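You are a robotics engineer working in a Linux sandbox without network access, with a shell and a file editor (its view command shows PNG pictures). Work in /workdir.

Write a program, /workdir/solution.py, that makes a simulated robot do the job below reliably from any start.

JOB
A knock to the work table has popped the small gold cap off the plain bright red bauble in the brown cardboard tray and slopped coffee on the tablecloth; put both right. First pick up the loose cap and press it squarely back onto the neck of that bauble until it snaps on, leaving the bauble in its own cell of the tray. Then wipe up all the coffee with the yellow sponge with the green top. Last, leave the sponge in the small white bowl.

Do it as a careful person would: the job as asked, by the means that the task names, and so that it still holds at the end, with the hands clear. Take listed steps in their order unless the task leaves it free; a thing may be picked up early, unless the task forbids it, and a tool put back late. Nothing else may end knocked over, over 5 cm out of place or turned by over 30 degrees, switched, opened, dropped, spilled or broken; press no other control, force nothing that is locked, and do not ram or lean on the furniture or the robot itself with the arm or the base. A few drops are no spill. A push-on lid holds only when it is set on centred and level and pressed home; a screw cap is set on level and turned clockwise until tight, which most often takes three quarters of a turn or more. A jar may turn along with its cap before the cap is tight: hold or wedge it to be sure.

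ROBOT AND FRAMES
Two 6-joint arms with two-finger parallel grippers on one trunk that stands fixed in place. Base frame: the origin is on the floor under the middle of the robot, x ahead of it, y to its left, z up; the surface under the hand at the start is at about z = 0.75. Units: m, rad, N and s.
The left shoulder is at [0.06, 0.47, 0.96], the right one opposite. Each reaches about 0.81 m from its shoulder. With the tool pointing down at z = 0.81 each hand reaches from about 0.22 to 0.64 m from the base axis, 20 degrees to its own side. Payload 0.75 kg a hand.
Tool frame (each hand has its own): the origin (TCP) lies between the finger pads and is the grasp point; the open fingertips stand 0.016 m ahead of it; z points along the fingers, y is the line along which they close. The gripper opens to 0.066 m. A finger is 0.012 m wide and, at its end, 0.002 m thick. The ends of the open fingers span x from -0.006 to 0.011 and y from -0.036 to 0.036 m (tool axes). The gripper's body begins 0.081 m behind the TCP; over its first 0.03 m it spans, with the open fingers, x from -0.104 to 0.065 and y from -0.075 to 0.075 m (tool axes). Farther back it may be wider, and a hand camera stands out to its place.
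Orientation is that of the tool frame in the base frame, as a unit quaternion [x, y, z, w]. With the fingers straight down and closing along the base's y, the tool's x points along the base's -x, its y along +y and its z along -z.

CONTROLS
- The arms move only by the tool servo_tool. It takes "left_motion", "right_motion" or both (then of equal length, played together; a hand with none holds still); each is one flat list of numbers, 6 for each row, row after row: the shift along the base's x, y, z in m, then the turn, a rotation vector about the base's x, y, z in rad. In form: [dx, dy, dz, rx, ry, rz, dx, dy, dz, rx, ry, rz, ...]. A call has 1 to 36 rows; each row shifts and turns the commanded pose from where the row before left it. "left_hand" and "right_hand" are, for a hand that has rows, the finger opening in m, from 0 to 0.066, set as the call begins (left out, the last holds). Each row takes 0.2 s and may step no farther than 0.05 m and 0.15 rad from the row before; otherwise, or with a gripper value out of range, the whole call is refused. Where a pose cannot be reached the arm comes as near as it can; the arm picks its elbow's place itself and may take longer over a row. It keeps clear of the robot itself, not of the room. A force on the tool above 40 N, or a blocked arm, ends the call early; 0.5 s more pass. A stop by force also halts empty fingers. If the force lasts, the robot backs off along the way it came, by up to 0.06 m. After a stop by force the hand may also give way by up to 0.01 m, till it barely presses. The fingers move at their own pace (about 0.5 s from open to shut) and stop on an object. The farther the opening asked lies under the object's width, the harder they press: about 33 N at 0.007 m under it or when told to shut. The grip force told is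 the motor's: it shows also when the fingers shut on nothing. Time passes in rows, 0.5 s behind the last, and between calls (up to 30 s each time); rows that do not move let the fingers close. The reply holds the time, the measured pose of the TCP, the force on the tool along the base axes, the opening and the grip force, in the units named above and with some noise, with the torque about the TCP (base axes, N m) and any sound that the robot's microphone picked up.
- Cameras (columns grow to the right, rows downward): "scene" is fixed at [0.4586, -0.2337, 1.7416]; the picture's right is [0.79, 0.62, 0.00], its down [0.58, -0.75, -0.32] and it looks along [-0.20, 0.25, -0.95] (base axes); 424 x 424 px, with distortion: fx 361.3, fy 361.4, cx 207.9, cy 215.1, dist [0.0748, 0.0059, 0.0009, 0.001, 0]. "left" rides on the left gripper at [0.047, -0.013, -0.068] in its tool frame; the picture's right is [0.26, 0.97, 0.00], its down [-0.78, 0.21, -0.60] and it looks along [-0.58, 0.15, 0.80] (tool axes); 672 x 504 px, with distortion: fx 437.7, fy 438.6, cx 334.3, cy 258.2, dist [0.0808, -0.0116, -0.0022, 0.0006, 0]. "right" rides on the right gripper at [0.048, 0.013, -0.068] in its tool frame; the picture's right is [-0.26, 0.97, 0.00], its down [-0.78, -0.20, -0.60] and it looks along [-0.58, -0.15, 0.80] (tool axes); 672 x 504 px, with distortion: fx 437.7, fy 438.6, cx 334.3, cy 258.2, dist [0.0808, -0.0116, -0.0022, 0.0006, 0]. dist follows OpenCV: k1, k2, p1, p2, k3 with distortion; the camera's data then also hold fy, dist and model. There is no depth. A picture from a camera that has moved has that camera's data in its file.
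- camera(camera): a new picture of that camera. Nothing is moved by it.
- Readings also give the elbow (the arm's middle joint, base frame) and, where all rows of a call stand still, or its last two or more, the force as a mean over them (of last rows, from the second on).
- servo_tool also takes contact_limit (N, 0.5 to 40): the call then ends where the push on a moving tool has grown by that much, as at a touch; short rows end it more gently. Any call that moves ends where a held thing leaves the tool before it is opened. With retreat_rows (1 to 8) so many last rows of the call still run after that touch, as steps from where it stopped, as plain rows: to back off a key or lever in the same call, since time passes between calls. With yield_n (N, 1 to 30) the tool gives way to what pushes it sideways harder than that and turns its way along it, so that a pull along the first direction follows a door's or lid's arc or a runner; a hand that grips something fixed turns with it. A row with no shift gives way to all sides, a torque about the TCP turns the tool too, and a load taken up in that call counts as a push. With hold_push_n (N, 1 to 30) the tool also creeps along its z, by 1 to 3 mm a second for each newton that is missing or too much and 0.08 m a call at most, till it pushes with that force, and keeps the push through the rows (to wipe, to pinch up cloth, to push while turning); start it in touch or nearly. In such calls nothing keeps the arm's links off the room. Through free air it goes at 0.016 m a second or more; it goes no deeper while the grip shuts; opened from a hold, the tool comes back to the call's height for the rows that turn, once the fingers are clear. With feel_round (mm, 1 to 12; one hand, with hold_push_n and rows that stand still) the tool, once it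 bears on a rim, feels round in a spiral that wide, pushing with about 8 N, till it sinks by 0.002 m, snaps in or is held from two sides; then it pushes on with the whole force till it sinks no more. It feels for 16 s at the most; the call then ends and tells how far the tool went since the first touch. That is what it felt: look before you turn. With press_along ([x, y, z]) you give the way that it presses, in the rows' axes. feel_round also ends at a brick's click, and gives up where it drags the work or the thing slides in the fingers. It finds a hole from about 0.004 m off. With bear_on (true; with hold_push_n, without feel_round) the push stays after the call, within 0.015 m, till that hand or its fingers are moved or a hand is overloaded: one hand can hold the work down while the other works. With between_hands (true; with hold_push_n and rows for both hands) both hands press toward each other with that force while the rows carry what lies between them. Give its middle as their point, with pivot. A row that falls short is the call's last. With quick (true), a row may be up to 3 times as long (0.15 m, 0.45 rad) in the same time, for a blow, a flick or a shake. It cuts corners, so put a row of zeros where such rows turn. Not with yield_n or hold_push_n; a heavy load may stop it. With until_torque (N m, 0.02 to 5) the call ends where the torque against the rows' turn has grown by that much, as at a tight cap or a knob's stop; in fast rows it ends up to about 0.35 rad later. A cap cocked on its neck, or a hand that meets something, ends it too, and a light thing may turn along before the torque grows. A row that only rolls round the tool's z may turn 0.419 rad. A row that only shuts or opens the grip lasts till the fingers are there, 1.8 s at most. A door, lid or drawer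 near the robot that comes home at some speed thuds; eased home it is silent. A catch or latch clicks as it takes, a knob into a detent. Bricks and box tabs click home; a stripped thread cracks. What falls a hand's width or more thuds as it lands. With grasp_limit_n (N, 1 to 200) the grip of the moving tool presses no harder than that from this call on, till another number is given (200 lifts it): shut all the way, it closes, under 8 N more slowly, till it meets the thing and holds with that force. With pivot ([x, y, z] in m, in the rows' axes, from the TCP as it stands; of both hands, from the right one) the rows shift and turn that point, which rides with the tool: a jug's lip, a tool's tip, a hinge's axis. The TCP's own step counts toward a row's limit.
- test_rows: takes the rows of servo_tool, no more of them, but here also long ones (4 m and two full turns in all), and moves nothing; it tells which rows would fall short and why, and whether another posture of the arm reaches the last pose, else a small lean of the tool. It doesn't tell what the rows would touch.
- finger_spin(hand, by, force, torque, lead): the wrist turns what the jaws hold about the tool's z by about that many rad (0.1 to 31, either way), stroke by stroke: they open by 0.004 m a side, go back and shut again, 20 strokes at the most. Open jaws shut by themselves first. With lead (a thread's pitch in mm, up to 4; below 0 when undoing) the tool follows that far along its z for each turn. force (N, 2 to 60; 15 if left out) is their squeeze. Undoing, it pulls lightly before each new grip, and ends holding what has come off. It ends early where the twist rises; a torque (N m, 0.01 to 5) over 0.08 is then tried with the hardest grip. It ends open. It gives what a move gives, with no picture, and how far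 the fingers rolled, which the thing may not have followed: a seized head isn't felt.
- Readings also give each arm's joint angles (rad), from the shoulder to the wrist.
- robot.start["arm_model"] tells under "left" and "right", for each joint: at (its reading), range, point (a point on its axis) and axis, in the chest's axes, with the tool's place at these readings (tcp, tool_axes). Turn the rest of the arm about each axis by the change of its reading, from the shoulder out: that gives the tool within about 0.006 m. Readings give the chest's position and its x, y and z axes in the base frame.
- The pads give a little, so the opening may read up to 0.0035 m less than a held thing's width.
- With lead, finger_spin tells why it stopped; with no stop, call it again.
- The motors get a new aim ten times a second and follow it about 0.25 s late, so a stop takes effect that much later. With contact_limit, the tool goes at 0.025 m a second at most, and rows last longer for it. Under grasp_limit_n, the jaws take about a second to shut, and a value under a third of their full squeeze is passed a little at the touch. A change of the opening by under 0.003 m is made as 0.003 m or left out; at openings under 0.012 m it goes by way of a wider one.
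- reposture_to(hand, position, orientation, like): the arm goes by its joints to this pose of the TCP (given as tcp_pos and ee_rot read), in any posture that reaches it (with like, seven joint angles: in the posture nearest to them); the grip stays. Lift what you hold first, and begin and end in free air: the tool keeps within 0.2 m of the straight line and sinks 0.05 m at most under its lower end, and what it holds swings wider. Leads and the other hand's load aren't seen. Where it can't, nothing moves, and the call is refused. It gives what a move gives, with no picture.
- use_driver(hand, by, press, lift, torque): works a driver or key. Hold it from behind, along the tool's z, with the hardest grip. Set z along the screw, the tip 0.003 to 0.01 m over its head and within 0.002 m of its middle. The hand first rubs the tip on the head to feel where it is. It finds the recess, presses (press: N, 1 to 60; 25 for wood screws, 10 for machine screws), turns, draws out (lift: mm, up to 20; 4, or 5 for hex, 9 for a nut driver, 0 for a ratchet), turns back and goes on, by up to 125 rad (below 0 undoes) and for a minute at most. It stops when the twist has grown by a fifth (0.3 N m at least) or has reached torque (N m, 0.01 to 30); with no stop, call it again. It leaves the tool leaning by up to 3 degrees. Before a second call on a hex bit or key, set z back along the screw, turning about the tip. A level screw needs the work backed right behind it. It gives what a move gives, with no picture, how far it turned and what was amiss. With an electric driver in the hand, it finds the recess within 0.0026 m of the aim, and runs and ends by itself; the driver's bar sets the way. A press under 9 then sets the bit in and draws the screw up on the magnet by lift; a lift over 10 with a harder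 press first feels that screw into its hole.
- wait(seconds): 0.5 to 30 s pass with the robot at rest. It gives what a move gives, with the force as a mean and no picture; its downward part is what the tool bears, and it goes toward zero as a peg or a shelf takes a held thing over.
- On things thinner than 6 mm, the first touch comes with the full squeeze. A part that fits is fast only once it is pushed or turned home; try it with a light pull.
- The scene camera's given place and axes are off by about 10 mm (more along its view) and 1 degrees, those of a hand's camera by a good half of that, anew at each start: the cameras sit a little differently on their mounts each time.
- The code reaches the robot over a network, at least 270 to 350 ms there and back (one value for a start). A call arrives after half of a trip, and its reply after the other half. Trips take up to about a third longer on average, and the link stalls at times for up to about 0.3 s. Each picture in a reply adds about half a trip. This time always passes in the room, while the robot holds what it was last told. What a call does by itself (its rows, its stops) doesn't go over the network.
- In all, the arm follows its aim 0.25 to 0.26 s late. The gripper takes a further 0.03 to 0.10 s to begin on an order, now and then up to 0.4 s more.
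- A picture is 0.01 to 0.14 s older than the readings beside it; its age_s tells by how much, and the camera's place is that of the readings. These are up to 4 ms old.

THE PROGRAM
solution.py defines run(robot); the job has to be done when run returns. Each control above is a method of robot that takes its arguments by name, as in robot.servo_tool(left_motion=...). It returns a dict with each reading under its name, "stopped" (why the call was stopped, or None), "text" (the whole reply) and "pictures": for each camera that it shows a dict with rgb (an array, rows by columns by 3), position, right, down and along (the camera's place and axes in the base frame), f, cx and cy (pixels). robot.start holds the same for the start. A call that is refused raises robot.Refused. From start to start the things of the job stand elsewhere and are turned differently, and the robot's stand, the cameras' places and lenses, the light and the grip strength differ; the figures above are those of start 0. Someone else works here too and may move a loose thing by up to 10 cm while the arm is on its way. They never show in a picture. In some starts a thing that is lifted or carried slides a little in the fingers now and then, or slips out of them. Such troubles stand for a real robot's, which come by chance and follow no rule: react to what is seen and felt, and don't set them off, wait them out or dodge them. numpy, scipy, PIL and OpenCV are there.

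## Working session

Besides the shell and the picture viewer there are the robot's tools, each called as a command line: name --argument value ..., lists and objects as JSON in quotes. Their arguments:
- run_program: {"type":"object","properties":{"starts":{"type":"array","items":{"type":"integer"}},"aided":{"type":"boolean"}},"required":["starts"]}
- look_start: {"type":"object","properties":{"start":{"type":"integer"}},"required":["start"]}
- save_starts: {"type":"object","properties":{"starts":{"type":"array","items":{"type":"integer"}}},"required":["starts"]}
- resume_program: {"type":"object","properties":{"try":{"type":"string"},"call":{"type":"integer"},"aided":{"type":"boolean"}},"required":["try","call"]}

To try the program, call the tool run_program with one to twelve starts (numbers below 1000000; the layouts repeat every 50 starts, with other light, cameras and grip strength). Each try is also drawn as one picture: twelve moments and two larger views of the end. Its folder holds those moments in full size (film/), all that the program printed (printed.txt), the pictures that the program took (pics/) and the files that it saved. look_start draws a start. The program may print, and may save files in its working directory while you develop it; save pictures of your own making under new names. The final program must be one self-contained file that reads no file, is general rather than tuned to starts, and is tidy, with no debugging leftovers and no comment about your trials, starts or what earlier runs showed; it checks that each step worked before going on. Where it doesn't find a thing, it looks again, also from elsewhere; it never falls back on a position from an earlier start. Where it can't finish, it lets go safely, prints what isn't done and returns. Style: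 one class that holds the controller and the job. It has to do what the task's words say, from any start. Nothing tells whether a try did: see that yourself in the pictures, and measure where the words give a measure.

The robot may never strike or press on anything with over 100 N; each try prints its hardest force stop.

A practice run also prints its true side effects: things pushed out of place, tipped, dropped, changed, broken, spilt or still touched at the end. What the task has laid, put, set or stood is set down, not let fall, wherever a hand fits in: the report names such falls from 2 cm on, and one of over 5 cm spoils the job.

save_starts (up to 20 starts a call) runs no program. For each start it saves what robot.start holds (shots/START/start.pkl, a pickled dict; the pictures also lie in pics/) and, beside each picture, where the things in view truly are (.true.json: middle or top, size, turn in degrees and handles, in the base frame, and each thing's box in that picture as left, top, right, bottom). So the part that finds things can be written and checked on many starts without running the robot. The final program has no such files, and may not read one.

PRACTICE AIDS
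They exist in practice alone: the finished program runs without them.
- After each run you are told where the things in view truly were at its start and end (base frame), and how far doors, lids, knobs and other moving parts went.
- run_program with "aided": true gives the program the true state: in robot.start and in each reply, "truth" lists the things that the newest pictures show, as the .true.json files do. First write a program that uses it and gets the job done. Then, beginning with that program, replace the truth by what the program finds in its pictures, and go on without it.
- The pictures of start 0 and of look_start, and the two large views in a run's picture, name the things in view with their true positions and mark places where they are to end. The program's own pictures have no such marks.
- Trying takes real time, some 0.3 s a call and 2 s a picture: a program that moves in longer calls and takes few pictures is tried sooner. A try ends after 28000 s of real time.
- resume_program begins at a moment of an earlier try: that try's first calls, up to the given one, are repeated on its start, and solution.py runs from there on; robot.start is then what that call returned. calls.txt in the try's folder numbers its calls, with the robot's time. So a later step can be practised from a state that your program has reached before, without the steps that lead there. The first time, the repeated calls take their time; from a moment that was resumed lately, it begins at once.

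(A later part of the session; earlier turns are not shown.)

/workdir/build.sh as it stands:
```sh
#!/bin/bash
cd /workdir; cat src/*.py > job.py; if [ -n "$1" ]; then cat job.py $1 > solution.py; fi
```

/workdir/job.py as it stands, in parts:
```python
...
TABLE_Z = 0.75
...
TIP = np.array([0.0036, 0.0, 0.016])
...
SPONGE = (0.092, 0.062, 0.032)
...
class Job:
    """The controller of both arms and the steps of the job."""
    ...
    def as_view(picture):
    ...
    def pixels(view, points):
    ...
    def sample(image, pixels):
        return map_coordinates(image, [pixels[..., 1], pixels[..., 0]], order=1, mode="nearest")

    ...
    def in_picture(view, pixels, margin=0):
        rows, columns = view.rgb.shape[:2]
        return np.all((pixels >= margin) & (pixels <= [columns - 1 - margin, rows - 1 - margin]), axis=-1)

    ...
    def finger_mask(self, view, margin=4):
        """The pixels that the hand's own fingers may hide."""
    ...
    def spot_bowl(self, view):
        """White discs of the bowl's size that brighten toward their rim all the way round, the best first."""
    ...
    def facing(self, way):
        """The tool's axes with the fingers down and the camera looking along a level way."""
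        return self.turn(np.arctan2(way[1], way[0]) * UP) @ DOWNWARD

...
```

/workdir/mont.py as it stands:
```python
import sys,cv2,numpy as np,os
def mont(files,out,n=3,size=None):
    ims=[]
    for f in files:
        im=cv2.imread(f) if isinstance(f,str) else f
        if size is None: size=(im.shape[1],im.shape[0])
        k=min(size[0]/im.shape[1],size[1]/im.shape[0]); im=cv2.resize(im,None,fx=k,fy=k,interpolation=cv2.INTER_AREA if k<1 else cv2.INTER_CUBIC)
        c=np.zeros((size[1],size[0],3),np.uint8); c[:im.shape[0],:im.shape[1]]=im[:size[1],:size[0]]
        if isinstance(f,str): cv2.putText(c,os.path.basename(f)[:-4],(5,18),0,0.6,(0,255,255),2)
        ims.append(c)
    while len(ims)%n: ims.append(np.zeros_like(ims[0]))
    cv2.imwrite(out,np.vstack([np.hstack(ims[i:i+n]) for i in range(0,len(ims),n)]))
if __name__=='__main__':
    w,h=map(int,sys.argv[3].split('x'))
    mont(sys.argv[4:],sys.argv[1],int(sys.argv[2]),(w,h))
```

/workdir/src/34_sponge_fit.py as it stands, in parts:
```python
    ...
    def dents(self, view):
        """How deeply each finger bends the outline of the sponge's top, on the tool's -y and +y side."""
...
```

```bash
cd /workdir && cat src/34_sponge_fit.py src/50_sponge.py
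```

```text
    def find_sponge(self, view, guess):
        """The middle and the long way of the sponge's top, fitted to as much of its outline as shows."""
        plan = self.plan(view, guess.centre[2], 0.001, guess.centre[:2], (0.08, 0.08))
        green = self.green(plan)
        rim = green & self.widened(plan, plan.seen & ~green, 0.0012) & ~self.widened(plan, ~plan.seen, 0.003)
        points = plan.points[rim]

        def misfit(place):
            local = np.abs((points - [*place[:2], 0]) @ self.turn(place[2] * UP))[:, :2]
            beyond = local - place[3] * np.array(SPONGE[:2]) / 2 + 0.008
            gap = np.linalg.norm(np.maximum(beyond, 0), axis=1) + np.minimum(beyond.max(1), 0) - 0.008
            return np.r_[gap, 0.1 * (place[3] - 1)] / 0.001

        if len(points) < 60:
            return None
        start = [*guess.centre[:2], np.arctan2(guess.way[1], guess.way[0]), 1.0]
        fit = least_squares(misfit, start, loss="soft_l1", x_scale=[0.001, 0.001, 0.03, 0.03])
        if np.mean(np.abs(fit.fun) < 2) < 0.6:
            return None
        return SimpleNamespace(centre=np.r_[fit.x[:2], guess.centre[2]], way=self.turn(fit.x[2] * UP)[:, 0],
                               score=fit.x[3])

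    def dents(self, view):
        """How deeply each finger bends the outline of the sponge's top, on the tool's -y and +y side."""
        tip, frame = view.tcp + view.tool @ TIP, self.facing(-view.tool[:, 0])
        plan = self.plan(view, TABLE_Z + SPONGE[2], 0.0005, tip[:2], (0.06, 0.06))
        along = np.arange(-0.030, 0.0301, 0.002)
        depths = []
        for side in (-1, 1):
            across = side * np.arange(0.020, 0.038, 0.00025)
            places = tip + along[:, None, None] * frame[:, 0] + across[:, None] * frame[:, 1]
            cells = (places - plan.points[0, 0])[..., 1::-1] / plan.step
            edge = self.sample(self.green(plan) * 1.0, cells).sum(1) * 0.00025
            ends = np.abs(along) > 0.019
            line = np.polyval(np.polyfit(along[ends], edge[ends], 1), along)
            depths.append(np.mean((line - edge)[np.abs(along) < 0.011]))
        return np.array(depths)

    # ----------------------------------------------- the coffee and the sponge

    def wipe_up(self):
        """Wipe till the scene camera shows no stain; the bowl is measured first, while the hand can still see."""
        hand = "right"
        self.find_bowl(hand)
        coffee = self.locate(hand, self.spot_coffee, "coffee", height=0.11)[1]
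        shift = self.scene_shift(self.spot_coffee(self.survey()), coffee.centre)
        wet = coffee.points
        for _ in range(6):
            self.take_sponge(hand)
            self.wipe(hand, wet, coffee.points, shift)
            stains = self.spot_stains(self.survey(), coffee.points - shift)
            if self.has_sponge(hand):
                if not stains:
                    return
                wet = np.vstack([stain.points for stain in stains]) + shift
        raise RuntimeError("stains remain")

    def find_bowl(self, hand):
        bowl = self.pinpoint(hand, self.spot_bowl, "bowl")
        self.bowl = SimpleNamespace(centre=bowl, shift=self.scene_shift(self.spot_bowl(self.survey()), bowl))

    def stow_sponge(self):
        hand = "right"
        for _ in range(4):
            self.take_sponge(hand)
            if self.carry_to_bowl(hand):
                self.put_sponge(hand)
                if self.sponge_in_bowl(hand):
                    return
        raise RuntimeError("it would not stay there")

    def scene_shift(self, patches, place):
        """How far a place that a hand has found lies from where the scene camera shows it."""
        shifts = [place - patch.centre for patch in patches if np.linalg.norm(place - patch.centre) < 0.07]
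        return shifts[0] if shifts else NOWHERE

    def take_sponge(self, hand):
        """Grip the sponge across its width, low down, so that its underside stays flat."""
        if self.arms[hand].laden and self.has_sponge(hand):
            return
        guess = None
        for _ in range(6):
            self.let_go(hand)
            sponge = self.locate(hand, self.spot_sponge, "sponge", guess)[1]
            guess = sponge.centre
            for rise in (0.04, 0.012):
                axes = self.facing(sponge.way * np.sign(sponge.way @ self.outreach(hand, sponge.centre)))
                self.settle(hand, sponge.centre + rise * UP, axes, 0.003, 3)
                sponge = self.find_sponge(self.look(hand), sponge)
                if sponge is None:
                    break
            if sponge is not None and self.straddle(hand, sponge):
                self.grip(hand, SQUEEZE, 200)
                self.grip(hand, SQUEEZE)
                self.arms[hand].laden = True
                self.move(hand, sponge.centre + 0.02 * UP, step=0.012)
                if self.has_sponge(hand):
                    near = np.linalg.norm(self.table.points - sponge.centre, axis=-1) < 0.1
                    self.table.cloth |= self.widened(self.table, self.green(self.table) & near, 0.012)
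                    return
                self.move(hand, np.r_[sponge.centre[:2], TABLE_Z + SPONGE_HOLD + 0.003], step=0.012)
        raise RuntimeError("the sponge could not be picked up")

    def straddle(self, hand, sponge):
        """Ease the open fingers down the sponge's sides; whether its top then hides both fingertips."""
        axes = self.facing(sponge.way * np.sign(sponge.way @ -self.pose(hand)[1][:, 0]))
        for _ in range(6):
            self.move(hand, sponge.centre + 0.005 * UP, axes)
            if abs((self.pose(hand)[0] - sponge.centre) @ axes[:, 1]) < 0.0005:
                break
        for height in (sponge.centre[2] - 0.002, sponge.centre[2] - 0.010):
            self.move(hand, np.r_[sponge.centre[:2], height], axes, 0.003)
        self.settle(hand, np.r_[sponge.centre[:2], TABLE_Z + SPONGE_HOLD], axes, 0.002, 2, step=0.005)
        view = self.look(hand)
        return min(self.green_share(view, [(x, side * y, TIP[2] - 0.002) for x in (0.0, 0.0035, 0.007)
                                           for y in (0.0335, 0.0345)]) for side in (-1, 1)) > 0.5

    def green_share(self, view, points):
        """What share of some points in the tool frame shows the sponge's green."""
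        spots = self.pixels(view, view.tcp + np.array(points) @ view.tool.T)
        red, green, blue = (self.sample(gaussian_filter(view.rgb[..., i] * 1.0, 2), spots) for i in range(3))
        return np.mean((green > 1.2 * red + 2) & (green > 1.05 * blue))

    def has_sponge(self, hand):
        """Whether the sponge's top fills the view on both sides of the fingers, as it does when held flat."""
        view, top = self.look(hand), TIP[2] + SPONGE_HOLD - SPONGE[2]
        return min(self.green_share(view, [(TIP[0] + end * x, y, top) for x in (0.012, 0.02, 0.028)
                                           for y in (-0.010, 0.0, 0.010)]) for end in (-1, 1)) > 0.7

    def strokes(self, hand, wet, spill, shift):
        """The way to face and the places to pass, so that the sponge covers what is wet and touches nothing."""
        table = self.table
        places = table.points + shift
        puddle = np.zeros_like(table.cloth)
        puddle[tuple(np.round((spill - places[0, 0])[:, :2] / table.step).astype(int).T)] = True
        free = np.uint8(~self.widened(table, ~(table.cloth | self.widened(table, puddle, 0.010)), 0.007))
        within_reach = np.linalg.norm(self.outreach(hand, places), axis=-1) < REACH
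        middle, plans = wet.mean(0), []
        for angle in np.radians([0, 15, -15, 30, -30, 45, -45, 60, -60, 75, -75, 90]):
            frame = self.turn(angle * UP) @ self.facing(self.outreach(hand, middle)) @ DOWNWARD
            cells = (np.indices((61, 61, 1)).transpose(1, 2, 3, 0)[:, :, 0] - [30, 30, 0]) * table.step
            footprint = np.uint8(np.all(np.abs(cells @ frame) <= np.array(SPONGE) / 2, axis=-1))
            allowed = places[(cv2.erode(free, footprint) > 0) & within_reach]
            if len(allowed):
                low, high = (wet @ frame).min(0), (wet @ frame).max(0)
                lanes = sorted((min(low[0] + 0.028, high[0]), max(high[0] - 0.028, low[0])))
                sweep = np.linspace(low[1] + 0.004, high[1] - 0.004, 7) + np.linspace(-0.008, 0.008, 7)
                wanted = np.array([(lane, across, TABLE_Z) for lane, sense in zip(lanes, (1, -1))
                                   for across in sweep[::sense]]) @ frame.T
                misses, nearest = cKDTree(allowed).query(wanted)
                plans.append((np.mean(misses) + 0.003 * abs(angle), frame[:, 0], allowed[nearest]))
        if not plans:
            raise RuntimeError("there is no room to wipe")
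        return min(plans, key=lambda plan: plan[0])[1:]

    def wipe(self, hand, wet, spill, shift):
        """Rub round over the wet places, twice one way and twice the other."""
        way, places = self.strokes(hand, wet, spill, shift)
        axes, places = self.facing(way), places + (SPONGE_HOLD - 0.004) * UP
        self.travel(hand, places[0] + 0.03 * UP, axes)
        self.move(hand, places[0] + 0.012 * UP, axes)
        for lap in (places, places, places[::-1], places[::-1]):
            stops = [self.pose(hand)[0], *lap, lap[0]]
            way = [place for start, goal in zip(stops, stops[1:])
                   for place in np.linspace(start, goal, 2 + int(np.linalg.norm(goal - start) / 0.009))[1:]]
            if not self.follow(hand, [(place, axes) for place in way], learn=False, rest=False):
                break
        self.move(hand, self.pose(hand)[0] + 0.04 * UP, step=0.012)

    def carry_to_bowl(self, hand):
        """Stop short of the bowl and see whether it still stands there; whether the sponge has come along."""
        for _ in range(3):
            outward = self.unit(self.outreach(hand, self.bowl.centre))
            short = np.r_[self.bowl.centre[:2], TRAVEL_Z] - 0.13 * outward
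            self.travel(hand, self.beyond(hand, short, 0.24), self.facing(np.cross(outward, UP)))
            bowls = self.spot_bowl(self.look("scene")) or self.spot_bowl(self.survey())
            if not bowls or np.linalg.norm(bowls[0].centre + self.bowl.shift - self.bowl.centre) < 0.006:
                break
            self.bowl.centre = bowls[0].centre + self.bowl.shift
        return self.has_sponge(hand)

    def put_sponge(self, hand):
        """Slide the sponge into the bowl with one end down, for it is too long to go in level."""
        way = np.cross(self.unit(self.outreach(hand, self.bowl.centre)), UP)
        axes = self.facing(way) @ self.turn([0, -SLANT, 0])
        seat = self.bowl.centre + 0.009 * way + (SPONGE[2] / 2 - SPONGE_HOLD) * axes[:, 2]
        self.travel(hand, seat + 0.012 * way + 0.07 * UP, axes)
        self.settle(hand, seat + 0.012 * way + 0.04 * UP, axes, 0.002, 3)
        self.move(hand, seat + 0.010 * way + 0.012 * UP, axes, 0.008)
        self.move(hand, seat - 0.002 * UP, axes, 0.005, learn=False)
        self.let_go(hand)
        self.move(hand, self.pose(hand)[0] - 0.05 * axes[:, 2], axes, 0.006)

    def sponge_in_bowl(self, hand):
        """Whether the sponge's green covers the bowl's middle and no empty bowl stands anywhere."""
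        plan = self.plan(self.look_down_at(hand, self.bowl.centre, 0.2), self.bowl.centre[2] + 0.012)
        tops = self.patches(plan, self.green(plan), 0.003, 0.004)
        covered = any(np.linalg.norm((top.centre - self.bowl.centre)[:2]) < 0.03 for top in tops)
        return covered and not self.spot_bowl(self.survey())
```

```bash
cd /workdir && cat src/25_plan.py src/38_seek.py; cat devbase.py; cat t20.py; cat vw.py lg.sh
```

```text
    # -------------------------------------------------- finders, from above

    def plan(self, view, height, step=0.002, middle=(0.42, 0.0), reach=(0.30, 0.62)):
        """A picture redrawn on a level plane, in the base's x and y."""
        xs, ys = (np.arange(centre - half, centre + half, step) for centre, half in zip(middle, reach))
        points = np.stack(np.broadcast_arrays(xs[:, None], ys[None], height), -1)
        spots = self.pixels(view, points)
        seen = self.in_picture(view, spots, 2) & ((points - view.eye) @ view.axes[:, 2] > 0.02)
        if hasattr(view, "tcp"):
            seen &= self.sample(self.finger_mask(view) * 1.0, spots) == 0
        blur = max(0.3, 0.4 * step * view.lens[0, 0] / abs(view.eye[2] - height))
        red, green, blue = (self.sample(channel, spots) for channel in self.colours(view, blur))
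        high, low = np.max([red, green, blue], 0), np.min([red, green, blue], 0)
        pale = seen & (high > 0.4) & (low > 0.8 * high)
        _, labels, stats, _ = cv2.connectedComponentsWithStats(np.uint8(pale), connectivity=4)
        cloth = pale & (stats[labels, 4] * step ** 2 > 0.004)
        return SimpleNamespace(points=points, step=step, seen=seen, red=red, green=green, blue=blue, high=high,
                               cloth=cloth)

    @staticmethod
    def widened(plan, mask, margin):
        return cv2.distanceTransform(np.uint8(~mask), cv2.DIST_L2, 5) * plan.step <= margin

    def patches(self, plan, mask, least, gap=0.0):
        """The connected parts of a mask with their holes filled, measured in metres."""
        kernel = cv2.getStructuringElement(cv2.MORPH_ELLIPSE, (1 + 2 * round(gap / plan.step / 2),) * 2)
        joined = cv2.morphologyEx(np.uint8(mask & plan.seen), cv2.MORPH_CLOSE, kernel)
        count, labels, stats, _ = cv2.connectedComponentsWithStats(np.uint8(binary_fill_holes(joined)))
        found = []
        for label in np.flatnonzero(stats[1:, 4] * plan.step ** 2 >= least) + 1:
            inside = labels == label
            points = plan.points[inside]
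            corners = cv2.boxPoints(cv2.minAreaRect(np.float32(points[:, :2]))).astype(float)
            short, long = sorted(np.diff(corners[:3], axis=0), key=np.linalg.norm)
            found.append(SimpleNamespace(
                inside=inside, points=points, area=len(points) * plan.step ** 2,
                centre=np.r_[corners.mean(0), points[0, 2]], way=self.unit(np.r_[long, 0]),
                length=np.linalg.norm(long) + plan.step, width=np.linalg.norm(short) + plan.step))
        return found

    def around(self, plan, patch, near, far):
        return self.widened(plan, patch.inside, far) & ~self.widened(plan, patch.inside, near) & plan.seen

    @staticmethod
    def share(mask, region):
        return np.sum(mask & region) / max(region.sum(), 1)

    def spot_bauble(self, view):
        """Crimson patches of a bauble's size that lie in brown cardboard, the best first."""
        plan = self.plan(view, BALL_Z)
        red, green, blue = plan.red, plan.green, plan.blue
        crimson = (red > 0.12) & (green < 0.5 * red) & (green - blue < 0.1 * red)
        brown = (red < 0.75) & (green > 0.55 * red) & (blue < 0.85 * red)
        found = []
        for patch in self.patches(plan, crimson, 0.0009, 0.008):
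            if 0.04 < patch.length < 0.072 and patch.width > 0.6 * patch.length:
                patch.score = self.share(brown, self.around(plan, patch, 0.004, 0.012))
                found.append(patch)
        return sorted((patch for patch in found if patch.score > 0.3), key=lambda patch: -patch.score * patch.area)

    def spot_cap(self, view):
        """Small gold patches that lie on the bare cloth, the nearest to the bauble first."""
        plan = self.plan(view, TABLE_Z + 0.005, 0.0015)
        yellow = (plan.red + plan.green) / 2 - plan.blue
        gold = (yellow > 0.2 * plan.red + 0.03) & (plan.green > 0.62 * plan.red)
        found = []
        for patch in self.patches(plan, gold, 0.00007, 0.003):
            if 0.010 < patch.length < 0.029 and all(self.share(plan.cloth, self.around(plan, patch, *band)) > 0.5
                                                    for band in ((0.005, 0.012), (0.022, 0.034))):
                patch.score = np.percentile((yellow - (plan.red - plan.green))[patch.inside], 75)
                found.append(patch)
        return sorted((patch for patch in found if patch.score > 0.1),
                      key=lambda patch: np.linalg.norm(patch.centre - self.ball))

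    @staticmethod
    def green(plan):
        return plan.seen & (plan.green > 0.08) & (plan.green > 1.35 * plan.red) & (plan.green > 1.15 * plan.blue)

    def spot_sponge(self, view):
        """Green patches of the size of the sponge's top, the best first."""
        plan = self.plan(view, TABLE_Z + SPONGE[2])
        found = self.patches(plan, self.green(plan), 0.003, 0.004)
        for patch in found:
            patch.score = -np.hypot(patch.length - SPONGE[0], patch.width - SPONGE[1])
        return sorted((patch for patch in found if patch.score > -0.02), key=lambda patch: -patch.score)

    def spot_coffee(self, view):
        """Brown patches that lie on the bare cloth, the most coffee-like first."""
        plan = self.plan(view, TABLE_Z)
        red, green, blue = plan.red, plan.green, plan.blue
        brown = (red > 0.2) & (blue < 0.72 * red) & (green > 0.5 * red) & (green < 0.88 * red)
        found = []
        for patch in self.patches(plan, brown, 0.0008, 0.004):
            if patch.length < 0.16 and self.share(plan.cloth, self.around(plan, patch, 0.005, 0.015)) > 0.6:
                patch.score = np.percentile((1 - blue / np.maximum(red, 0.01))[patch.inside], 75)
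                found.append(patch)
        return sorted((patch for patch in found if patch.score > 0.45), key=lambda patch: -patch.score)

    def spot_stains(self, view, spill):
        """What is left of a spill: places near it that are browner than the cloth around."""
        plan = self.plan(view, TABLE_Z, 0.002, spill.mean(0)[:2], (0.12, 0.12))
        distance = cKDTree(spill).query(plan.points)[0]
        tint = gaussian_filter(1 - plan.blue / np.maximum(plan.red, 0.05), 0.8)
        tint -= np.median(tint[plan.cloth]) if plan.cloth.any() else 0
        found = self.patches(plan, (tint > 0.035) & (plan.high > 0.25) & (distance < 0.014), 0.00002)
        for patch in found:
            patch.score = tint[patch.inside].max()
        return found

    def spot_bowl(self, view):
        """White discs of the bowl's size that brighten toward their rim all the way round, the best first."""
        plan = self.plan(view, TABLE_Z + BOWL_HEIGHT, 0.0015)
        white = plan.seen & (plan.high > 0.3) & (np.minimum(plan.green, plan.blue) > 0.8 * plan.high)
        shade = np.float32(np.where(white, plan.green, np.nan))

        def shifted(spoke):
            return cv2.warpAffine(shade, np.c_[np.eye(2), -spoke[1::-1] / plan.step], shade.shape[::-1],
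                                  borderValue=np.nan)

        spokes = self.ring(np.zeros(3), UP, 1.0, 40)
        score = np.zeros(shade.shape)
        for spoke in spokes:
            rise = shifted((BOWL_RADIUS - 0.0012) * spoke) - shifted((BOWL_RADIUS - 0.006) * spoke)
            score += np.nan_to_num(np.clip(rise / 0.05, -1, 1) + 0 * shifted(0.6 * BOWL_RADIUS * spoke)) / len(spokes)
        found = self.patches(plan, score > 0.45, 0.0)
        for patch in found:
            weight = (score[patch.inside] - 0.45) ** 2
            patch.centre, patch.score = weight @ patch.points / weight.sum(), score[patch.inside].max()
        return sorted((patch for patch in found if patch.score > 0.6), key=lambda patch: -patch.score)

    # ------------------------------------------------------------ searching

    def clearance(self, plan, free):
        """How far each place on a plan is from all that is not free."""
        return cv2.distanceTransform(np.uint8(np.pad(free, 1)), cv2.DIST_L2, 5)[1:-1, 1:-1] * plan.step

    def survey(self):
        """A picture from the scene camera with both arms out of its way; it also renews the map of the table."""
        for hand in self.arms:
            self.stand_aside(hand)
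        view = self.look("scene")
        if not any(arm.laden for arm in self.arms.values()):
            self.table = self.plan(view, TABLE_Z)
            for bowl in self.spot_bowl(view)[:1]:
                self.table.cloth &= np.linalg.norm((self.table.points - bowl.centre)[..., :2], axis=-1) > BOWL_RADIUS
        return view

    def bare_spot(self, near, room):
        """The nearest place on the cloth with that much room around it."""
        clear = self.clearance(self.table, self.table.cloth)
        places = self.table.points[clear >= min(room, clear.max())]
        return places[np.linalg.norm(places - near, axis=1).argmin()]

    def stand_aside(self, hand):
        """Take a hand to its own side; a laden one stays low above bare cloth."""
        side = np.sign(self.arms[hand].points[1, 1])
        place, axes = np.array([0.25, 0.5 * side, 1.03]), DOWNWARD
        if self.arms[hand].laden:
            place = np.r_[self.bare_spot([0.25, 0.5 * side, TABLE_Z], 0.08)[:2], TRAVEL_Z]
        if np.linalg.norm(self.pose(hand)[0] - place) > 0.03:
            self.travel(hand, place, axes)

    def set_down(self, hand, near):
        """Put what a hand holds on the bare cloth; gives the place."""
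        room, hold = (0.05, 0.001) if self.opening(hand) < 0.02 else (0.07, SPONGE_HOLD)
        place = self.bare_spot(near, room)
        self.travel(hand, place + (hold + 0.02) * UP)
        self.move(hand, place + (hold + 0.006) * UP, DOWNWARD)
        self.dip(hand, NOWHERE, TABLE_Z + hold - 0.003, rest=False)
        self.let_go(hand, min(self.opening(hand) * 2.3, OPEN))
        self.move(hand, place + 0.05 * UP, step=0.012)
        return place

    def look_down_at(self, hand, place, height=0.15):
        """A picture from above, with the place in the gap between the fingers."""
        outward = self.unit(self.outreach(hand, place)) if hand == "right" else AHEAD
        tip = np.r_[place[:2], TABLE_Z + height] - (0.01 + 0.1 * height) * outward
        self.travel(hand, self.within(hand, tip, 0.56), self.facing(outward))
        view = self.look(hand)
        self.learn_mount(hand, view)
        return view

    def facing(self, way):
        """The tool's axes with the fingers down and the camera looking along a level way."""
        return self.turn(np.arctan2(way[1], way[0]) * UP) @ DOWNWARD

    def guesses(self, hand, spot):
        """Where a thing seems to be: by the scene camera, twice, and then by the hand's own from several places."""
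        for _ in range(2):
            yield from spot(self.survey())[:2]
        for y in np.sign(self.arms[hand].points[1, 1]) * np.array([0.0, 0.15, 0.3, 0.45]):
            for x in (0.28, 0.42):
                yield from spot(self.look_down_at(hand, np.array([x, y, TABLE_Z]), 0.22))[:1]

    def locate(self, hand, spot, name, guess=None, height=0.15):
        """Bring a hand above a thing; gives the picture from there and the thing's patch in it."""
        known = [] if guess is None else [guess]
        for place in chain(known, (patch.centre for patch in self.guesses(hand, spot))):
            for _ in range(3):
                view = self.look_down_at(hand, place, height)
                near = [patch for patch in spot(view) if np.linalg.norm((patch.centre - place)[:2]) < 0.15]
                if not near:
                    break
                if np.linalg.norm((near[0].centre - place)[:2]) < 0.03:
                    return view, near[0]
                place = near[0].centre
        raise RuntimeError(f"the {name} was not found")

    def pinpoint(self, hand, spot, name, guess=None):
        """Find a thing from two heights; what it seems to shift between them is the tool's hidden lean."""
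        for _ in range(3):
            looks = [self.locate(hand, spot, name, guess, 0.28)]
            guess = looks[0][1].centre
            looks.append(self.locate(hand, spot, name, guess, guess[2] - TABLE_Z + 0.07))
            guess = looks[1][1].centre

            def places(lean):
                turn = self.turn([*lean, 0])
                eyes = [view.tcp + turn @ (view.eye - view.tcp) for view, _ in looks]
                rays = [turn @ (patch.centre - view.eye) for view, patch in looks]
                return [eye + ray * (guess[2] - eye[2]) / ray[2] for eye, ray in zip(eyes, rays)]

            lean = least_squares(lambda lean: np.subtract(*places(lean))[:2], np.zeros(2), x_scale=0.01).x
            fix = self.turn([*lean, 0]) @ self.arms[hand].fix
            if fix[2, 2] > np.cos(0.13):
                self.arms[hand].fix = fix
                self.relocate(looks[1][0], hand)
                guess = places(lean)[1]
                break
        return guess


import pickle
np.set_printoptions(linewidth=200,suppress=True,precision=1)
class Dev(Job):
    def __init__(s,robot):
        s.views=[]; s.file=open('log.txt','w')
        for h in ('left','right'):
            if h not in robot.start.setdefault('pictures',{}): robot.start['pictures'][h]=robot.camera(camera=h)['pictures'][h]
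        super().__init__(robot)
    def say(s,*a): print('t%.0f'%s.now['time_s'],*a,file=s.file,flush=True)
    def sound(s):
        return ' '.join(l for l in s.now['text'].split('\n') if not l.startswith(('left_','right_','chest','time_s')) and 'joints allow' not in l)
    def send(s,hand,aims,**k):
        r=super().send(hand,aims,**k)
        s.say('   .',hand[0],s.pose(hand)[0]*1e3,'F',np.array(s.now[hand+'_force']),'w %.1f g %.0f'%(s.opening(hand)*1e3,s.now[hand+'_grip_force']),'q',np.round(np.array(s.now[hand+'_joint angles'])[JOINTS]*57.3).astype(int),s.sound(),s.now['stopped'] or '')
        if s.sound(): s.say('!!',s.sound()[:150])
        return r
    def look(s,c):
        r=s.robot.camera(camera=c); s.last_truth=r.get('truth'); v=s.placed(r['pictures'][c],c); v.truth=s.last_truth; s.views.append((c,s.now['time_s'],v))
        T=s.last_truth or []
        near=[(t['name'][:8],t['centre'],t.get('tilt')) for t in T if t['name']=='sponge' or 'baub' in t['name'] and np.linalg.norm(np.array(t['centre'])-s.ball)<.055]
        s.say('  look',len(s.views)-1,c,near[:3] if c!='scene' else ''); return v
    def dump(s):
        for c,t,v in s.views: v.__dict__.pop('hidden',None)
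        pickle.dump(s.views,open('views.pkl','wb'))
def brief(x):
    if isinstance(x,np.ndarray): return str(x*1e3) if x.size<4 else '.'
    if isinstance(x,(float,np.floating)): return '%.4g'%x
    if isinstance(x,(list,tuple)): return '('+' '.join(map(brief,x[:4]))+')'
    if isinstance(x,SimpleNamespace): return 'view' if hasattr(x,'rgb') else '{'+' '.join(k+'='+brief(v) for k,v in vars(x).items() if k in('centre','score','share','axis','way','doubt','length','width','up'))+'}'
    return getattr(x,'__name__',str(x))
def traced(name,before=False):
    f=getattr(Job,name)
    def g(s,*a,**k):
        if before: s.say('>',name,brief(a))
        r=f(s,*a,**k)
        if not before or r is not None: s.say(name,brief(r))
        return r
    g.__name__=name; setattr(Dev,name,g)
for n in 'spot_cap spot_bauble spot_sponge spot_coffee spot_bowl find_vertical find_neck find_held sits_as_before cap_on_neck cap_on_cloth straddle spot_stains pinpoint scene_shift has_sponge find_sponge'.split():
    if hasattr(Job,n): traced(n)
for n in 'take_cap set_upright set_down set_cap_on press_from_above press locate take_sponge wipe put_sponge carry_to_bowl sponge_in_bowl'.split():
    if hasattr(Job,n): traced(n,True)
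def _touch(s,held,mouth,axes,deep):
    r=Job.touch_neck(s,held,mouth,axes,deep); off=s.point('left',held)[0]-mouth
    s.say('TOUCH',r>deep,'off',off*1e3,'aim',(mouth-s.ball)*1e3,'held',held*1e3,'F',np.array(s.now['left_force'])); return r
Dev.touch_neck=_touch
import pickle,numpy as np,job
J=job.Job.__new__(job.Job)
np.set_printoptions(precision=2,suppress=True)
for run,idx in (('033_start27',[2,3,4,5,7,8,9,10,12,13,14,15,17,18,19,20]),('031_start37',[12,13,14,15]),('031_start27',[11,12,13,14]),('030_start27',[11,15,19]),('026_start0',[11]),('026_start7',[11]),('030_start45',[13])):
    V=pickle.load(open(f'runs/{run}/views.pkl','rb'))
    print(run,[(i,tuple(np.round(J.dents(V[i][2])*1e3,1).tolist())) for i in idx])
import sys,pickle,numpy as np,cv2
from mont import mont
# vw.py run cols WxH crop(x0,y0,x1,y1|-) idx...
V=pickle.load(open(sys.argv[1]+'/views.pkl','rb')); w,h=map(int,sys.argv[3].split('x'))
idx=[]
for a in sys.argv[5:]:
    if ':' in a: l,u=a.split(':'); idx+=list(range(int(l),min(int(u),len(V))))
    else: idx.append(int(a))
ims=[]
for i in idx or range(len(V)):
    c,t,v=V[i][:3]; im=v.rgb[...,::-1].copy()
    if sys.argv[4]!='-' and c!='scene': x0,y0,x1,y1=map(int,sys.argv[4].split(',')); im=im[y0:y1,x0:x1]
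    k=min(w/im.shape[1],h/im.shape[0]); im=cv2.resize(im,None,fx=k,fy=k,interpolation=cv2.INTER_CUBIC if k>1 else cv2.INTER_AREA)
    cv2.putText(im,f'{i} t{t:.0f}',(4,16),0,.55,(0,255,255),2); ims.append(im)
mont(ims,'tmp/a.png',int(sys.argv[2]),(w,h)); print(len(V))
#!/bin/bash
# lg.sh runprefix [pattern]
pat=${2:-'TOUCH|sits_as_before False|press \(|heard|cap_on_neck|put_cap|press_from|!!|find_neck None|find_held None'}
for d in runs/$1*; do echo "== $d"; grep -v '   \.' $d/log.txt | grep -E "$pat" | sed "s/('sponge'[^)]*)//; s/  */ /g" | cut -c1-150; done
```

```bash
cd /workdir && python vw.py runs/033_start27 3 672x380 0,60,672,440 2 4 7 12 17 19 && grep -v '   \.' runs/033_start27/log.txt | cut -c1-160 | head -40
```

```text
21
t63   look 0 right [('sponge', [0.357, -0.318, 0.766], None)]
t66   look 1 right [('sponge', [0.357, -0.318, 0.766], None)]
t66 find_sponge {centre=[ 356.6 -319.7  782. ] way=[-141.5  989.9    0. ] score=0.9934}
t66 TRY 0.0015
t74   look 2 right [('sponge', [0.357, -0.318, 0.766], None)]
t77   look 3 right [('sponge', [0.36, -0.318, 0.77], None)]
t80   look 4 right [('sponge', [0.357, -0.318, 0.766], None)]
t82   look 5 right [('sponge', [0.358, -0.318, 0.767], None)]
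t85   look 6 right [('sponge', [0.357, -0.318, 0.766], None)]
t85 find_sponge {centre=[ 356.3 -320.4  782. ] way=[-139.5  990.2    0. ] score=0.9902}
t85 TRY -0.0015
t93   look 7 right [('sponge', [0.357, -0.318, 0.766], None)]
t96   look 8 right [('sponge', [0.354, -0.318, 0.766], None)]
t99   look 9 right [('sponge', [0.358, -0.317, 0.766], None)]
t102   look 10 right [('sponge', [0.357, -0.317, 0.766], None)]
t105   look 11 right [('sponge', [0.356, -0.316, 0.778], None)]
t105 find_sponge {centre=[ 355.8 -309.7  782. ] way=[-73.2 997.3   0. ] score=1.141}
t105 TRY 0.003
t110   look 12 right [('sponge', [0.353, -0.306, 0.767], None)]
t113   look 13 right [('sponge', [0.359, -0.305, 0.769], None)]
t116   look 14 right [('sponge', [0.355, -0.305, 0.766], None)]
t119   look 15 right [('sponge', [0.355, -0.305, 0.767], None)]
t122   look 16 right [('sponge', [0.355, -0.305, 0.766], None)]
t122 find_sponge {centre=[ 354.5 -307.7  782. ] way=[  -7.1 1000.     0. ] score=0.9911}
t122 TRY -0.003
t132   look 17 right [('sponge', [0.354, -0.305, 0.767], None)]
t135   look 18 right [('sponge', [0.353, -0.305, 0.769], None)]
t138   look 19 right [('sponge', [0.355, -0.305, 0.767], None)]
t140   look 20 right [('sponge', [0.353, -0.305, 0.768], None)]
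```

View /workdir/tmp/a.png

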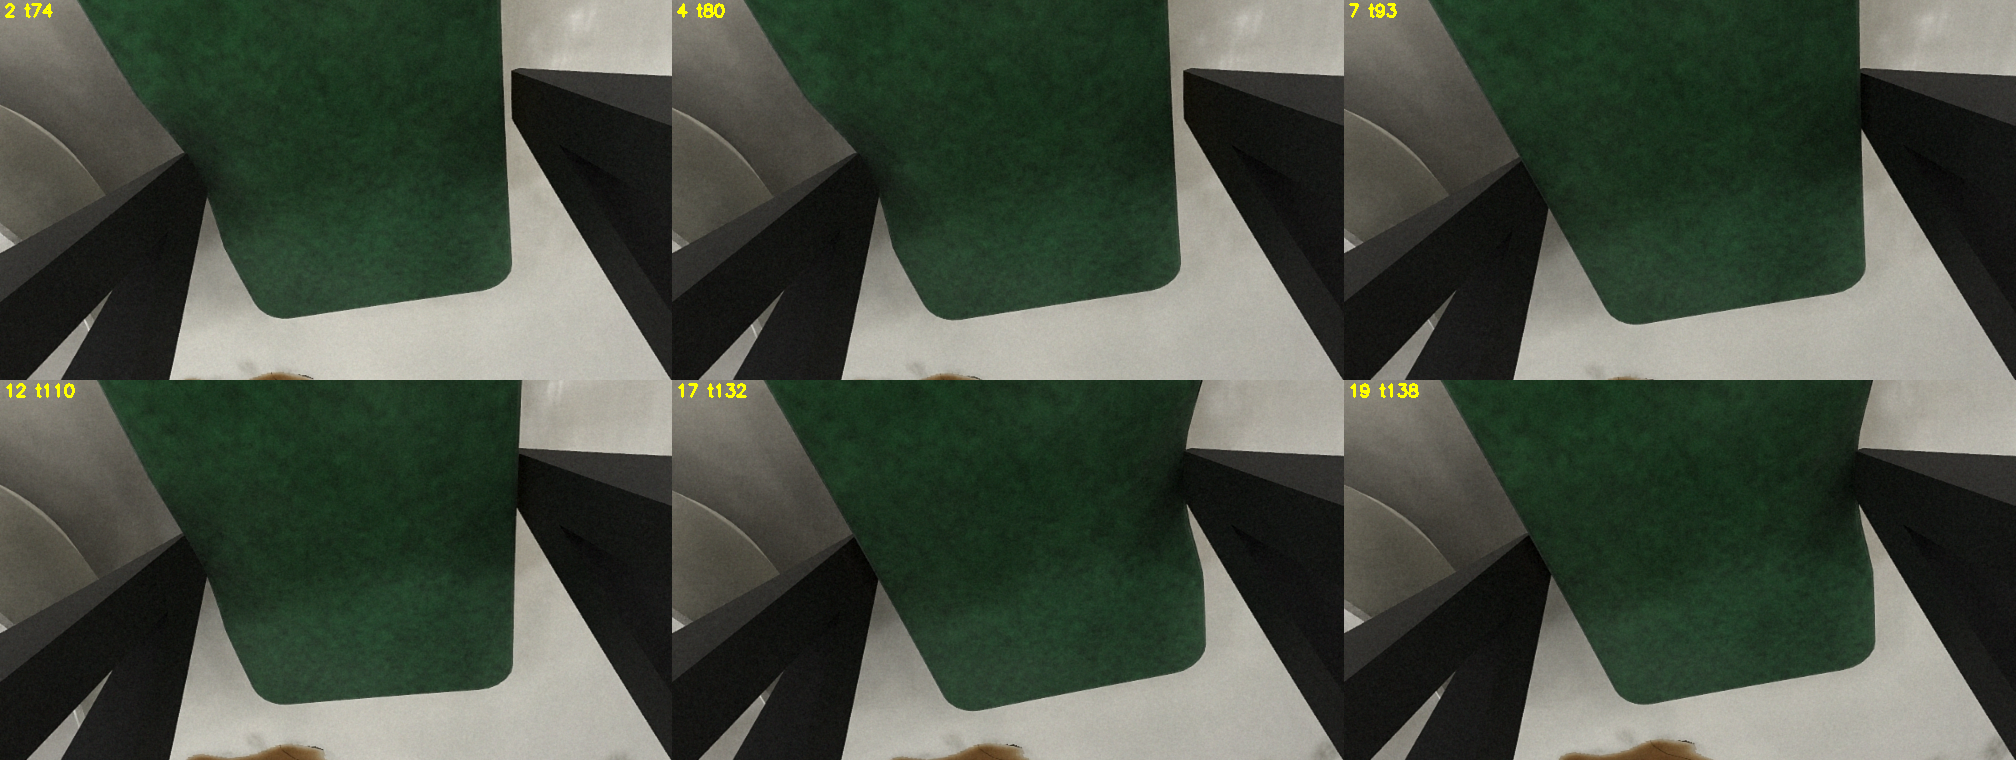

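```bash
cd /workdir && grep -n "def colours" -A8 src/*.py | cut -d- -f3- | head -12; grep -n "def finger_mask" -A14 src/20_calib.py | cut -d- -f2-; cat > t21.py <<'EOF'
import pickle,numpy as np,job
from job import *
J=job.Job.__new__(job.Job)
np.set_printoptions(precision=1,suppress=True,linewidth=220)
def prof(self,view):
    tip, frame = view.tcp + view.tool @ TIP, self.facing(-view.tool[:, 0])
    along = np.arange(-0.033, 0.0331, 0.003)
    across = np.arange(0.018, 0.042, 0.0002)
    light = gaussian_filter(view.rgb[..., 0] * 1.0, 1.0)
    fingers = self.finger_mask(view) * 1.0
    out=[]
    for side in (-1, 1):
        places = np.r_[tip[:2], TABLE_Z + SPONGE[2]] + along[:, None, None] * frame[:, 0] + side * across[:, None] * frame[:, 1]
        spots = self.pixels(view, places)
        shade = self.sample(light, spots)
        slope = np.gradient(np.log(shade + 5), axis=1)
        peak = slope.argmax(1)
        ok = (slope.max(1) > 0.12) & self.in_picture(view, spots[np.arange(len(peak)), peak], 3)
        ok &= self.sample(fingers, spots[np.arange(len(peak)), peak]) == 0
        out.append(np.where(ok, across[peak] * 1e3, np.nan))
    return out
for run,idx in (('033_start27',[2,7,10,12,14,17,19]),('031_start37',[12,13,14]),('031_start27',[13]),('026_start0',[11]),('030_start45',[13])):
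    V=pickle.load(open(f'runs/{run}/views.pkl','rb'))
    for i in idx:
        v=V[i][2]; p=prof(J,v); print(run,i,'z %.1f'%((v.tcp+v.tool@TIP)[2]*1e3)); print('  ',p[0]); print('  ',p[1])
EOF
./build.sh; python t21.py
```

```text
src/30_close.py:4:    def colours(view, blur=0.7):
        """Red, green and blue with the white cloth as 1, 1, 1."""
        rgb = gaussian_filter(view.rgb.astype(np.float32), (blur, blur, 0))
        pale = rgb[::4, ::4].reshape(-1, 3)
        pale = pale[pale.min(1) > 0.7 * pale.max(1)]
        grey = pale.mean(1)
        pale = pale[grey >= np.percentile(grey, 70)]
        return np.moveaxis(rgb / np.maximum(np.median(pale, axis=0), 1), 2, 0)

74:    def finger_mask(self, view, margin=4):
        """The pixels that the hand's own fingers may hide."""
        mask = np.zeros(view.rgb.shape[:2], np.uint8)
        corners = []
        for (start, end) in (FINGER_EDGES[0], FINGER_EDGES[2]):
            start, end = np.array(start), np.array(end)
            corners += [start + (end - start) * (z - start[2]) / (end[2] - start[2]) for z in (TIP[2], -0.045)]
        corners += [corners[0] * [1, 0, 1], corners[1] * [1, 0.2, 1], corners[3] + [0, 0.03, 0]]
        corners = np.array(corners)
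        corners = np.linspace(corners[:, None], corners[None], 12).reshape(-1, 3)
        for side in (-1, 1):
            points = (corners + [0, view.opening / 2, 0]) * [1, side, 1]
            spots = self.pixels(view, view.tcp + points @ view.tool.T)
            cv2.fillConvexPoly(mask, cv2.convexHull(np.round(spots).astype(np.int32)), 1)
        return cv2.dilate(mask, np.ones((2 * margin + 1,) * 2, np.uint8)) > 0
033_start27 2 z 776.1
   [33.4 33.4 33.4 33.4 33.2 33.2 32.6 32.2 31.6 31.   nan  nan  nan  nan 30.4 31.  31.8 32.6 33.  33.2 33.2 33.4 33.2]
   [29.8 29.8 30.  30.  30.  29.8 29.8 29.8 29.8 29.8 29.8 29.8 29.8 29.8 29.8 29.8 29.8 29.8 29.8 29.8 29.8  nan  nan]
033_start27 7 z 774.7
   [31.6 31.6 31.6 31.6 31.6 31.6 31.6 31.6 31.6  nan  nan  nan  nan  nan  nan 31.4 31.4 31.4 31.4 31.4 31.4 31.4 31.4]
   [31.6 31.6 31.6 31.6 31.6 31.6 31.6 31.6 31.6 31.6  nan  nan  nan  nan  nan 31.6 31.6 31.6 31.6 31.6  nan  nan  nan]
033_start27 10 z 774.9
   [32.6 32.6 32.4 32.4 32.4 32.4 32.4 32.4 32.4  nan  nan  nan  nan  nan  nan 32.  31.8 32.  32.  31.8 31.8 31.8 31.8]
   [31.  31.  31.  31.  31.  31.  31.  31.  31.2 31.2  nan  nan  nan  nan  nan 31.4 31.4 31.4 31.4 31.4  nan  nan  nan]
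033_start27 12 z 775.1
   [33.6 33.4 33.2 33.  32.8 32.6 32.  31.6 31.  30.6  nan  nan  nan  nan  nan 30.2 30.4 30.6 30.6 30.4 30.4 30.2 30. ]
   [30.2 30.2 30.4 30.6 30.6 30.8 31.  31.2 31.2 31.4  nan  nan  nan  nan  nan 32.4 32.6 32.6 32.8 33.   nan  nan  nan]
033_start27 14 z 775.4
   [34.6 34.4 34.2 34.  33.8 33.4 32.6 32.  31.4 30.8  nan  nan  nan  nan  nan 31.6 31.4 31.4 31.  31.  30.8 30.6 30.4]
   [28.8 29.  29.  29.4 29.4 29.6 29.8 30.  30.2 30.4 30.6  nan  nan  nan  nan 31.6 31.6 32.  32.2 32.4  nan  nan  nan]
033_start27 17 z 774.4
   [30.  30.  30.  30.  30.  30.  30.  30.  30.  30.   nan  nan  nan  nan  nan 30.  30.  30.2 30.2 30.2 30.2 30.2 30.2]
   [34.  34.  34.  34.  33.8 33.6 33.2 32.6 32.2 31.6  nan  nan  nan  nan  nan 31.6 32.4 33.4 33.8 33.8  nan  nan  nan]
033_start27 19 z 775.3
   [29.8 29.8 29.8 29.8 29.8 29.8 29.8 29.8 29.8 29.8  nan  nan  nan  nan  nan 29.8 30.  30.  30.  30.  29.8 30.  30. ]
   [33.8 33.8 33.8 33.8 33.8 33.6 33.2 32.8 32.2 31.8  nan  nan  nan  nan  nan 32.  32.8 33.6 34.  34.   nan  nan  nan]
031_start37 12 z 787.5
   [32.6 32.6 32.6 32.6 32.6 32.6 32.4 32.4 32.4 32.4 32.4 32.4 32.2 32.2 32.2 32.2 32.2 32.2 32.  32.  32.  32.  32. ]
   [31.8 32.  31.8 32.  32.  32.  32.  32.  32.  32.  32.  32.  32.  32.  32.  32.  32.  32.2 32.2 32.2  nan  nan  nan]
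031_start37 13 z 780.4
   [32.  32.  31.8 31.8 31.8 31.8 31.8 31.8 31.6 31.6  nan  nan  nan  nan 31.6 31.4 31.4 31.4 31.4 31.4 31.4 31.2 31.2]
   [32.6 32.6 32.6 32.6 32.8 32.6 32.6 32.6 32.4  nan  nan  nan  nan  nan 32.6 32.6 32.8 32.8 33.  32.8  nan  nan  nan]
031_start37 14 z 773.0
   [32.2 32.2 32.2 32.  32.  32.  32.  32.  31.8  nan  nan  nan  nan  nan  nan 31.6 31.6 31.6 31.6 31.6 31.6 31.4 31.4]
   [34.  34.  34.  33.8 33.8 33.6 33.4 32.8 32.2 31.6  nan  nan  nan  nan  nan 30.8 31.8 33.  33.8 34.   nan  nan  nan]
031_start27 13 z 772.0
   [30.8 30.8 30.8 30.8 30.8 30.8 30.8 30.8 30.8  nan  nan  nan  nan  nan  nan 30.8 30.8 30.8 31.  31.  31.  31.  31. ]
   [32.6 32.6 32.6 32.6 32.6 32.6 32.6 32.6 32.6  nan  nan  nan  nan  nan  nan 32.6 32.6 32.8 32.8 33.   nan  nan  nan]
026_start0 11 z 758.0
   [31.4 31.2 31.2 31.2 31.  31.  31.  30.8 30.8  nan  nan  nan  nan  nan  nan  nan 30.4 30.2 30.2 30.2 30.  30.  30. ]
   [32.4 32.4 32.4 32.4 32.4 32.4 32.2 32.2 32.2  nan  nan  nan  nan  nan  nan  nan 32.  32.  32.  32.   nan  nan  nan]
030_start45 13 z 757.5
   [32.4 32.2 32.4 32.4 32.4 32.4 32.4 32.4  nan  nan  nan  nan  nan  nan  nan  nan 32.6 32.6 32.6 32.8 32.8 32.8 32.8]
   [30.6 30.6 30.8 30.8 30.8 30.8 30.8 30.8 31.  31.   nan  nan  nan  nan  nan  nan  nan 31.2 31.2 31.4 31.4 31.4 31.4]
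```

```bash
cd /workdir && python - <<'EOF'
import re
p='src/34_sponge_fit.py'; s=open(p).read()
i=s.index('    def dents(self, view):')
s=s[:i]+'''    def dents(self, view):
        """How deeply each finger bends the outline of the sponge's top, on the tool's -y and +y side."""
        middle = np.r_[(view.tcp + view.tool @ TIP)[:2], TABLE_Z + SPONGE[2]]
        frame = self.facing(-view.tool[:, 0])
        along, across = np.arange(-0.030, 0.0301, 0.002), np.arange(0.018, 0.042, 0.0002)
        light = np.log(gaussian_filter(view.rgb[..., 0] + 5.0, 1.0))
        fingers = self.finger_mask(view) * 1.0
        depths = []
        for side in (-1, 1):
            spots = self.pixels(view, middle + along[:, None, None] * frame[:, 0] + side * across[:, None] * frame[:, 1])
            slope = np.gradient(self.sample(light, spots), axis=1)
            peak = (slope > np.maximum(0.5 * slope.max(1, keepdims=True), 0.1)).argmax(1)
            edge = spots[np.arange(len(along)), peak]
            shows = (peak > 0) & self.in_picture(view, edge, 3) & (self.sample(fingers, edge) == 0)
            ends, near = shows & (np.abs(along) > 0.019), shows & (np.abs(along) < 0.015)
            if ends.sum() < 4 or not near.any():
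                depths.append(np.nan)
                continue
            line = np.polyval(np.polyfit(along[ends], across[peak][ends], 1), along)
            depths.append(np.mean((line - across[peak])[near]))
        return np.array(depths)

'''
open(p,'w').write(s)
EOF
./build.sh; python t20.py; cat > t22.py <<'EOF'
import pickle,numpy as np,job,glob,json
J=job.Job.__new__(job.Job)
out=[]
for k in range(50):
    S=pickle.load(open(f'shots/{k}/start.pkl','rb'))
    v=J.as_view(S['pictures']['scene'])
    T=json.load(open(glob.glob(f'shots/{k}/pics/*scene.true.json')[0]))
    T=T if isinstance(T,list) else T.get('things',T)
    b=[t for t in T if 'bowl' in t['name']]
    c=np.array(b[0]['centre']) if b else np.zeros(3)
    out.append((k,[(round(float(p.score),2),round(float(np.linalg.norm((p.centre-c)[:2])),2)) for p in J.spot_bowl(v)]))
print(out)
EOF
python t22.py
```

```text
033_start27 [(2, (1.8, 0.0)), (3, (1.2, -0.0)), (4, (2.3, 0.0)), (5, (1.6, -0.0)), (7, (0.0, -0.1)), (8, (-0.0, 0.0)), (9, (-0.0, -0.0)), (10, (-0.0, 0.0)), (12, (1.0, 0.1)), (13, (0.3, 0.2)), (14, (0.9, -0.1)), (15, (0.6, 0.0)), (17, (0.0, 1.8)), (18, (0.0, 0.9)), (19, (-0.0, 1.6)), (20, (0.0, 1.2))]
031_start37 [(12, (0.0, -0.1)), (13, (-0.1, 0.2)), (14, (-0.0, 2.1)), (15, (-0.0, nan))]
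031_start27 [(11, (-0.0, -0.0)), (12, (-0.0, 0.0)), (13, (0.0, 0.1)), (14, (-0.0, 0.0))]
030_start27 [(11, (-0.0, nan)), (15, (0.1, 8.6)), (19, (-0.1, 0.0))]
026_start0 [(11, (0.1, 0.1))]
026_start7 [(11, (-0.1, 0.1))]
030_start45 [(13, (-0.0, 0.0))]
[(0, [(0.95, 0.01)]), (1, [(0.97, 0.02), (0.65, 0.59)]), (2, [(0.82, 0.02)]), (3, [(1.0, 0.02)]), (4, []), (5, [(0.84, 0.01)]), (6, [(0.85, 0.0)]), (7, [(0.91, 0.01)]), (8, []), (9, [(0.9, 0.02)]), (10, []), (11, [(0.68, 0.04)]), (12, []), (13, [(0.82, 0.03)]), (14, []), (15, [(0.75, 0.02)]), (16, []), (17, []), (18, [(0.84, 0.0)]), (19, []), (20, [(0.89, 0.02)]), (21, []), (22, []), (23, [(0.98, 0.02)]), (24, [(0.89, 0.02), (0.61, 0.67)]), (25, [(0.92, 0.01)]), (26, [(0.81, 0.02)]), (27, [(0.78, 0.02)]), (28, []), (29, [(0.87, 0.0)]), (30, [(0.64, 0.01)]), (31, [(0.93, 0.02)]), (32, []), (33, [(0.8, 0.01)]), (34, [(0.98, 0.02)]), (35, [(0.96, 0.01)]), (36, [(0.75, 0.01), (0.61, 0.58)]), (37, [(0.71, 0.02)]), (38, []), (39, [(0.91, 0.02)]), (40, [(0.8, 0.01)]), (41, [(0.85, 0.01)]), (42, []), (43, [(0.83, 0.01)]), (44, []), (45, [(0.86, 0.03)]), (46, [(0.78, 0.02)]), (47, [(0.79, 0.02)]), (48, [(0.85, 0.01)]), (49, [])]
```

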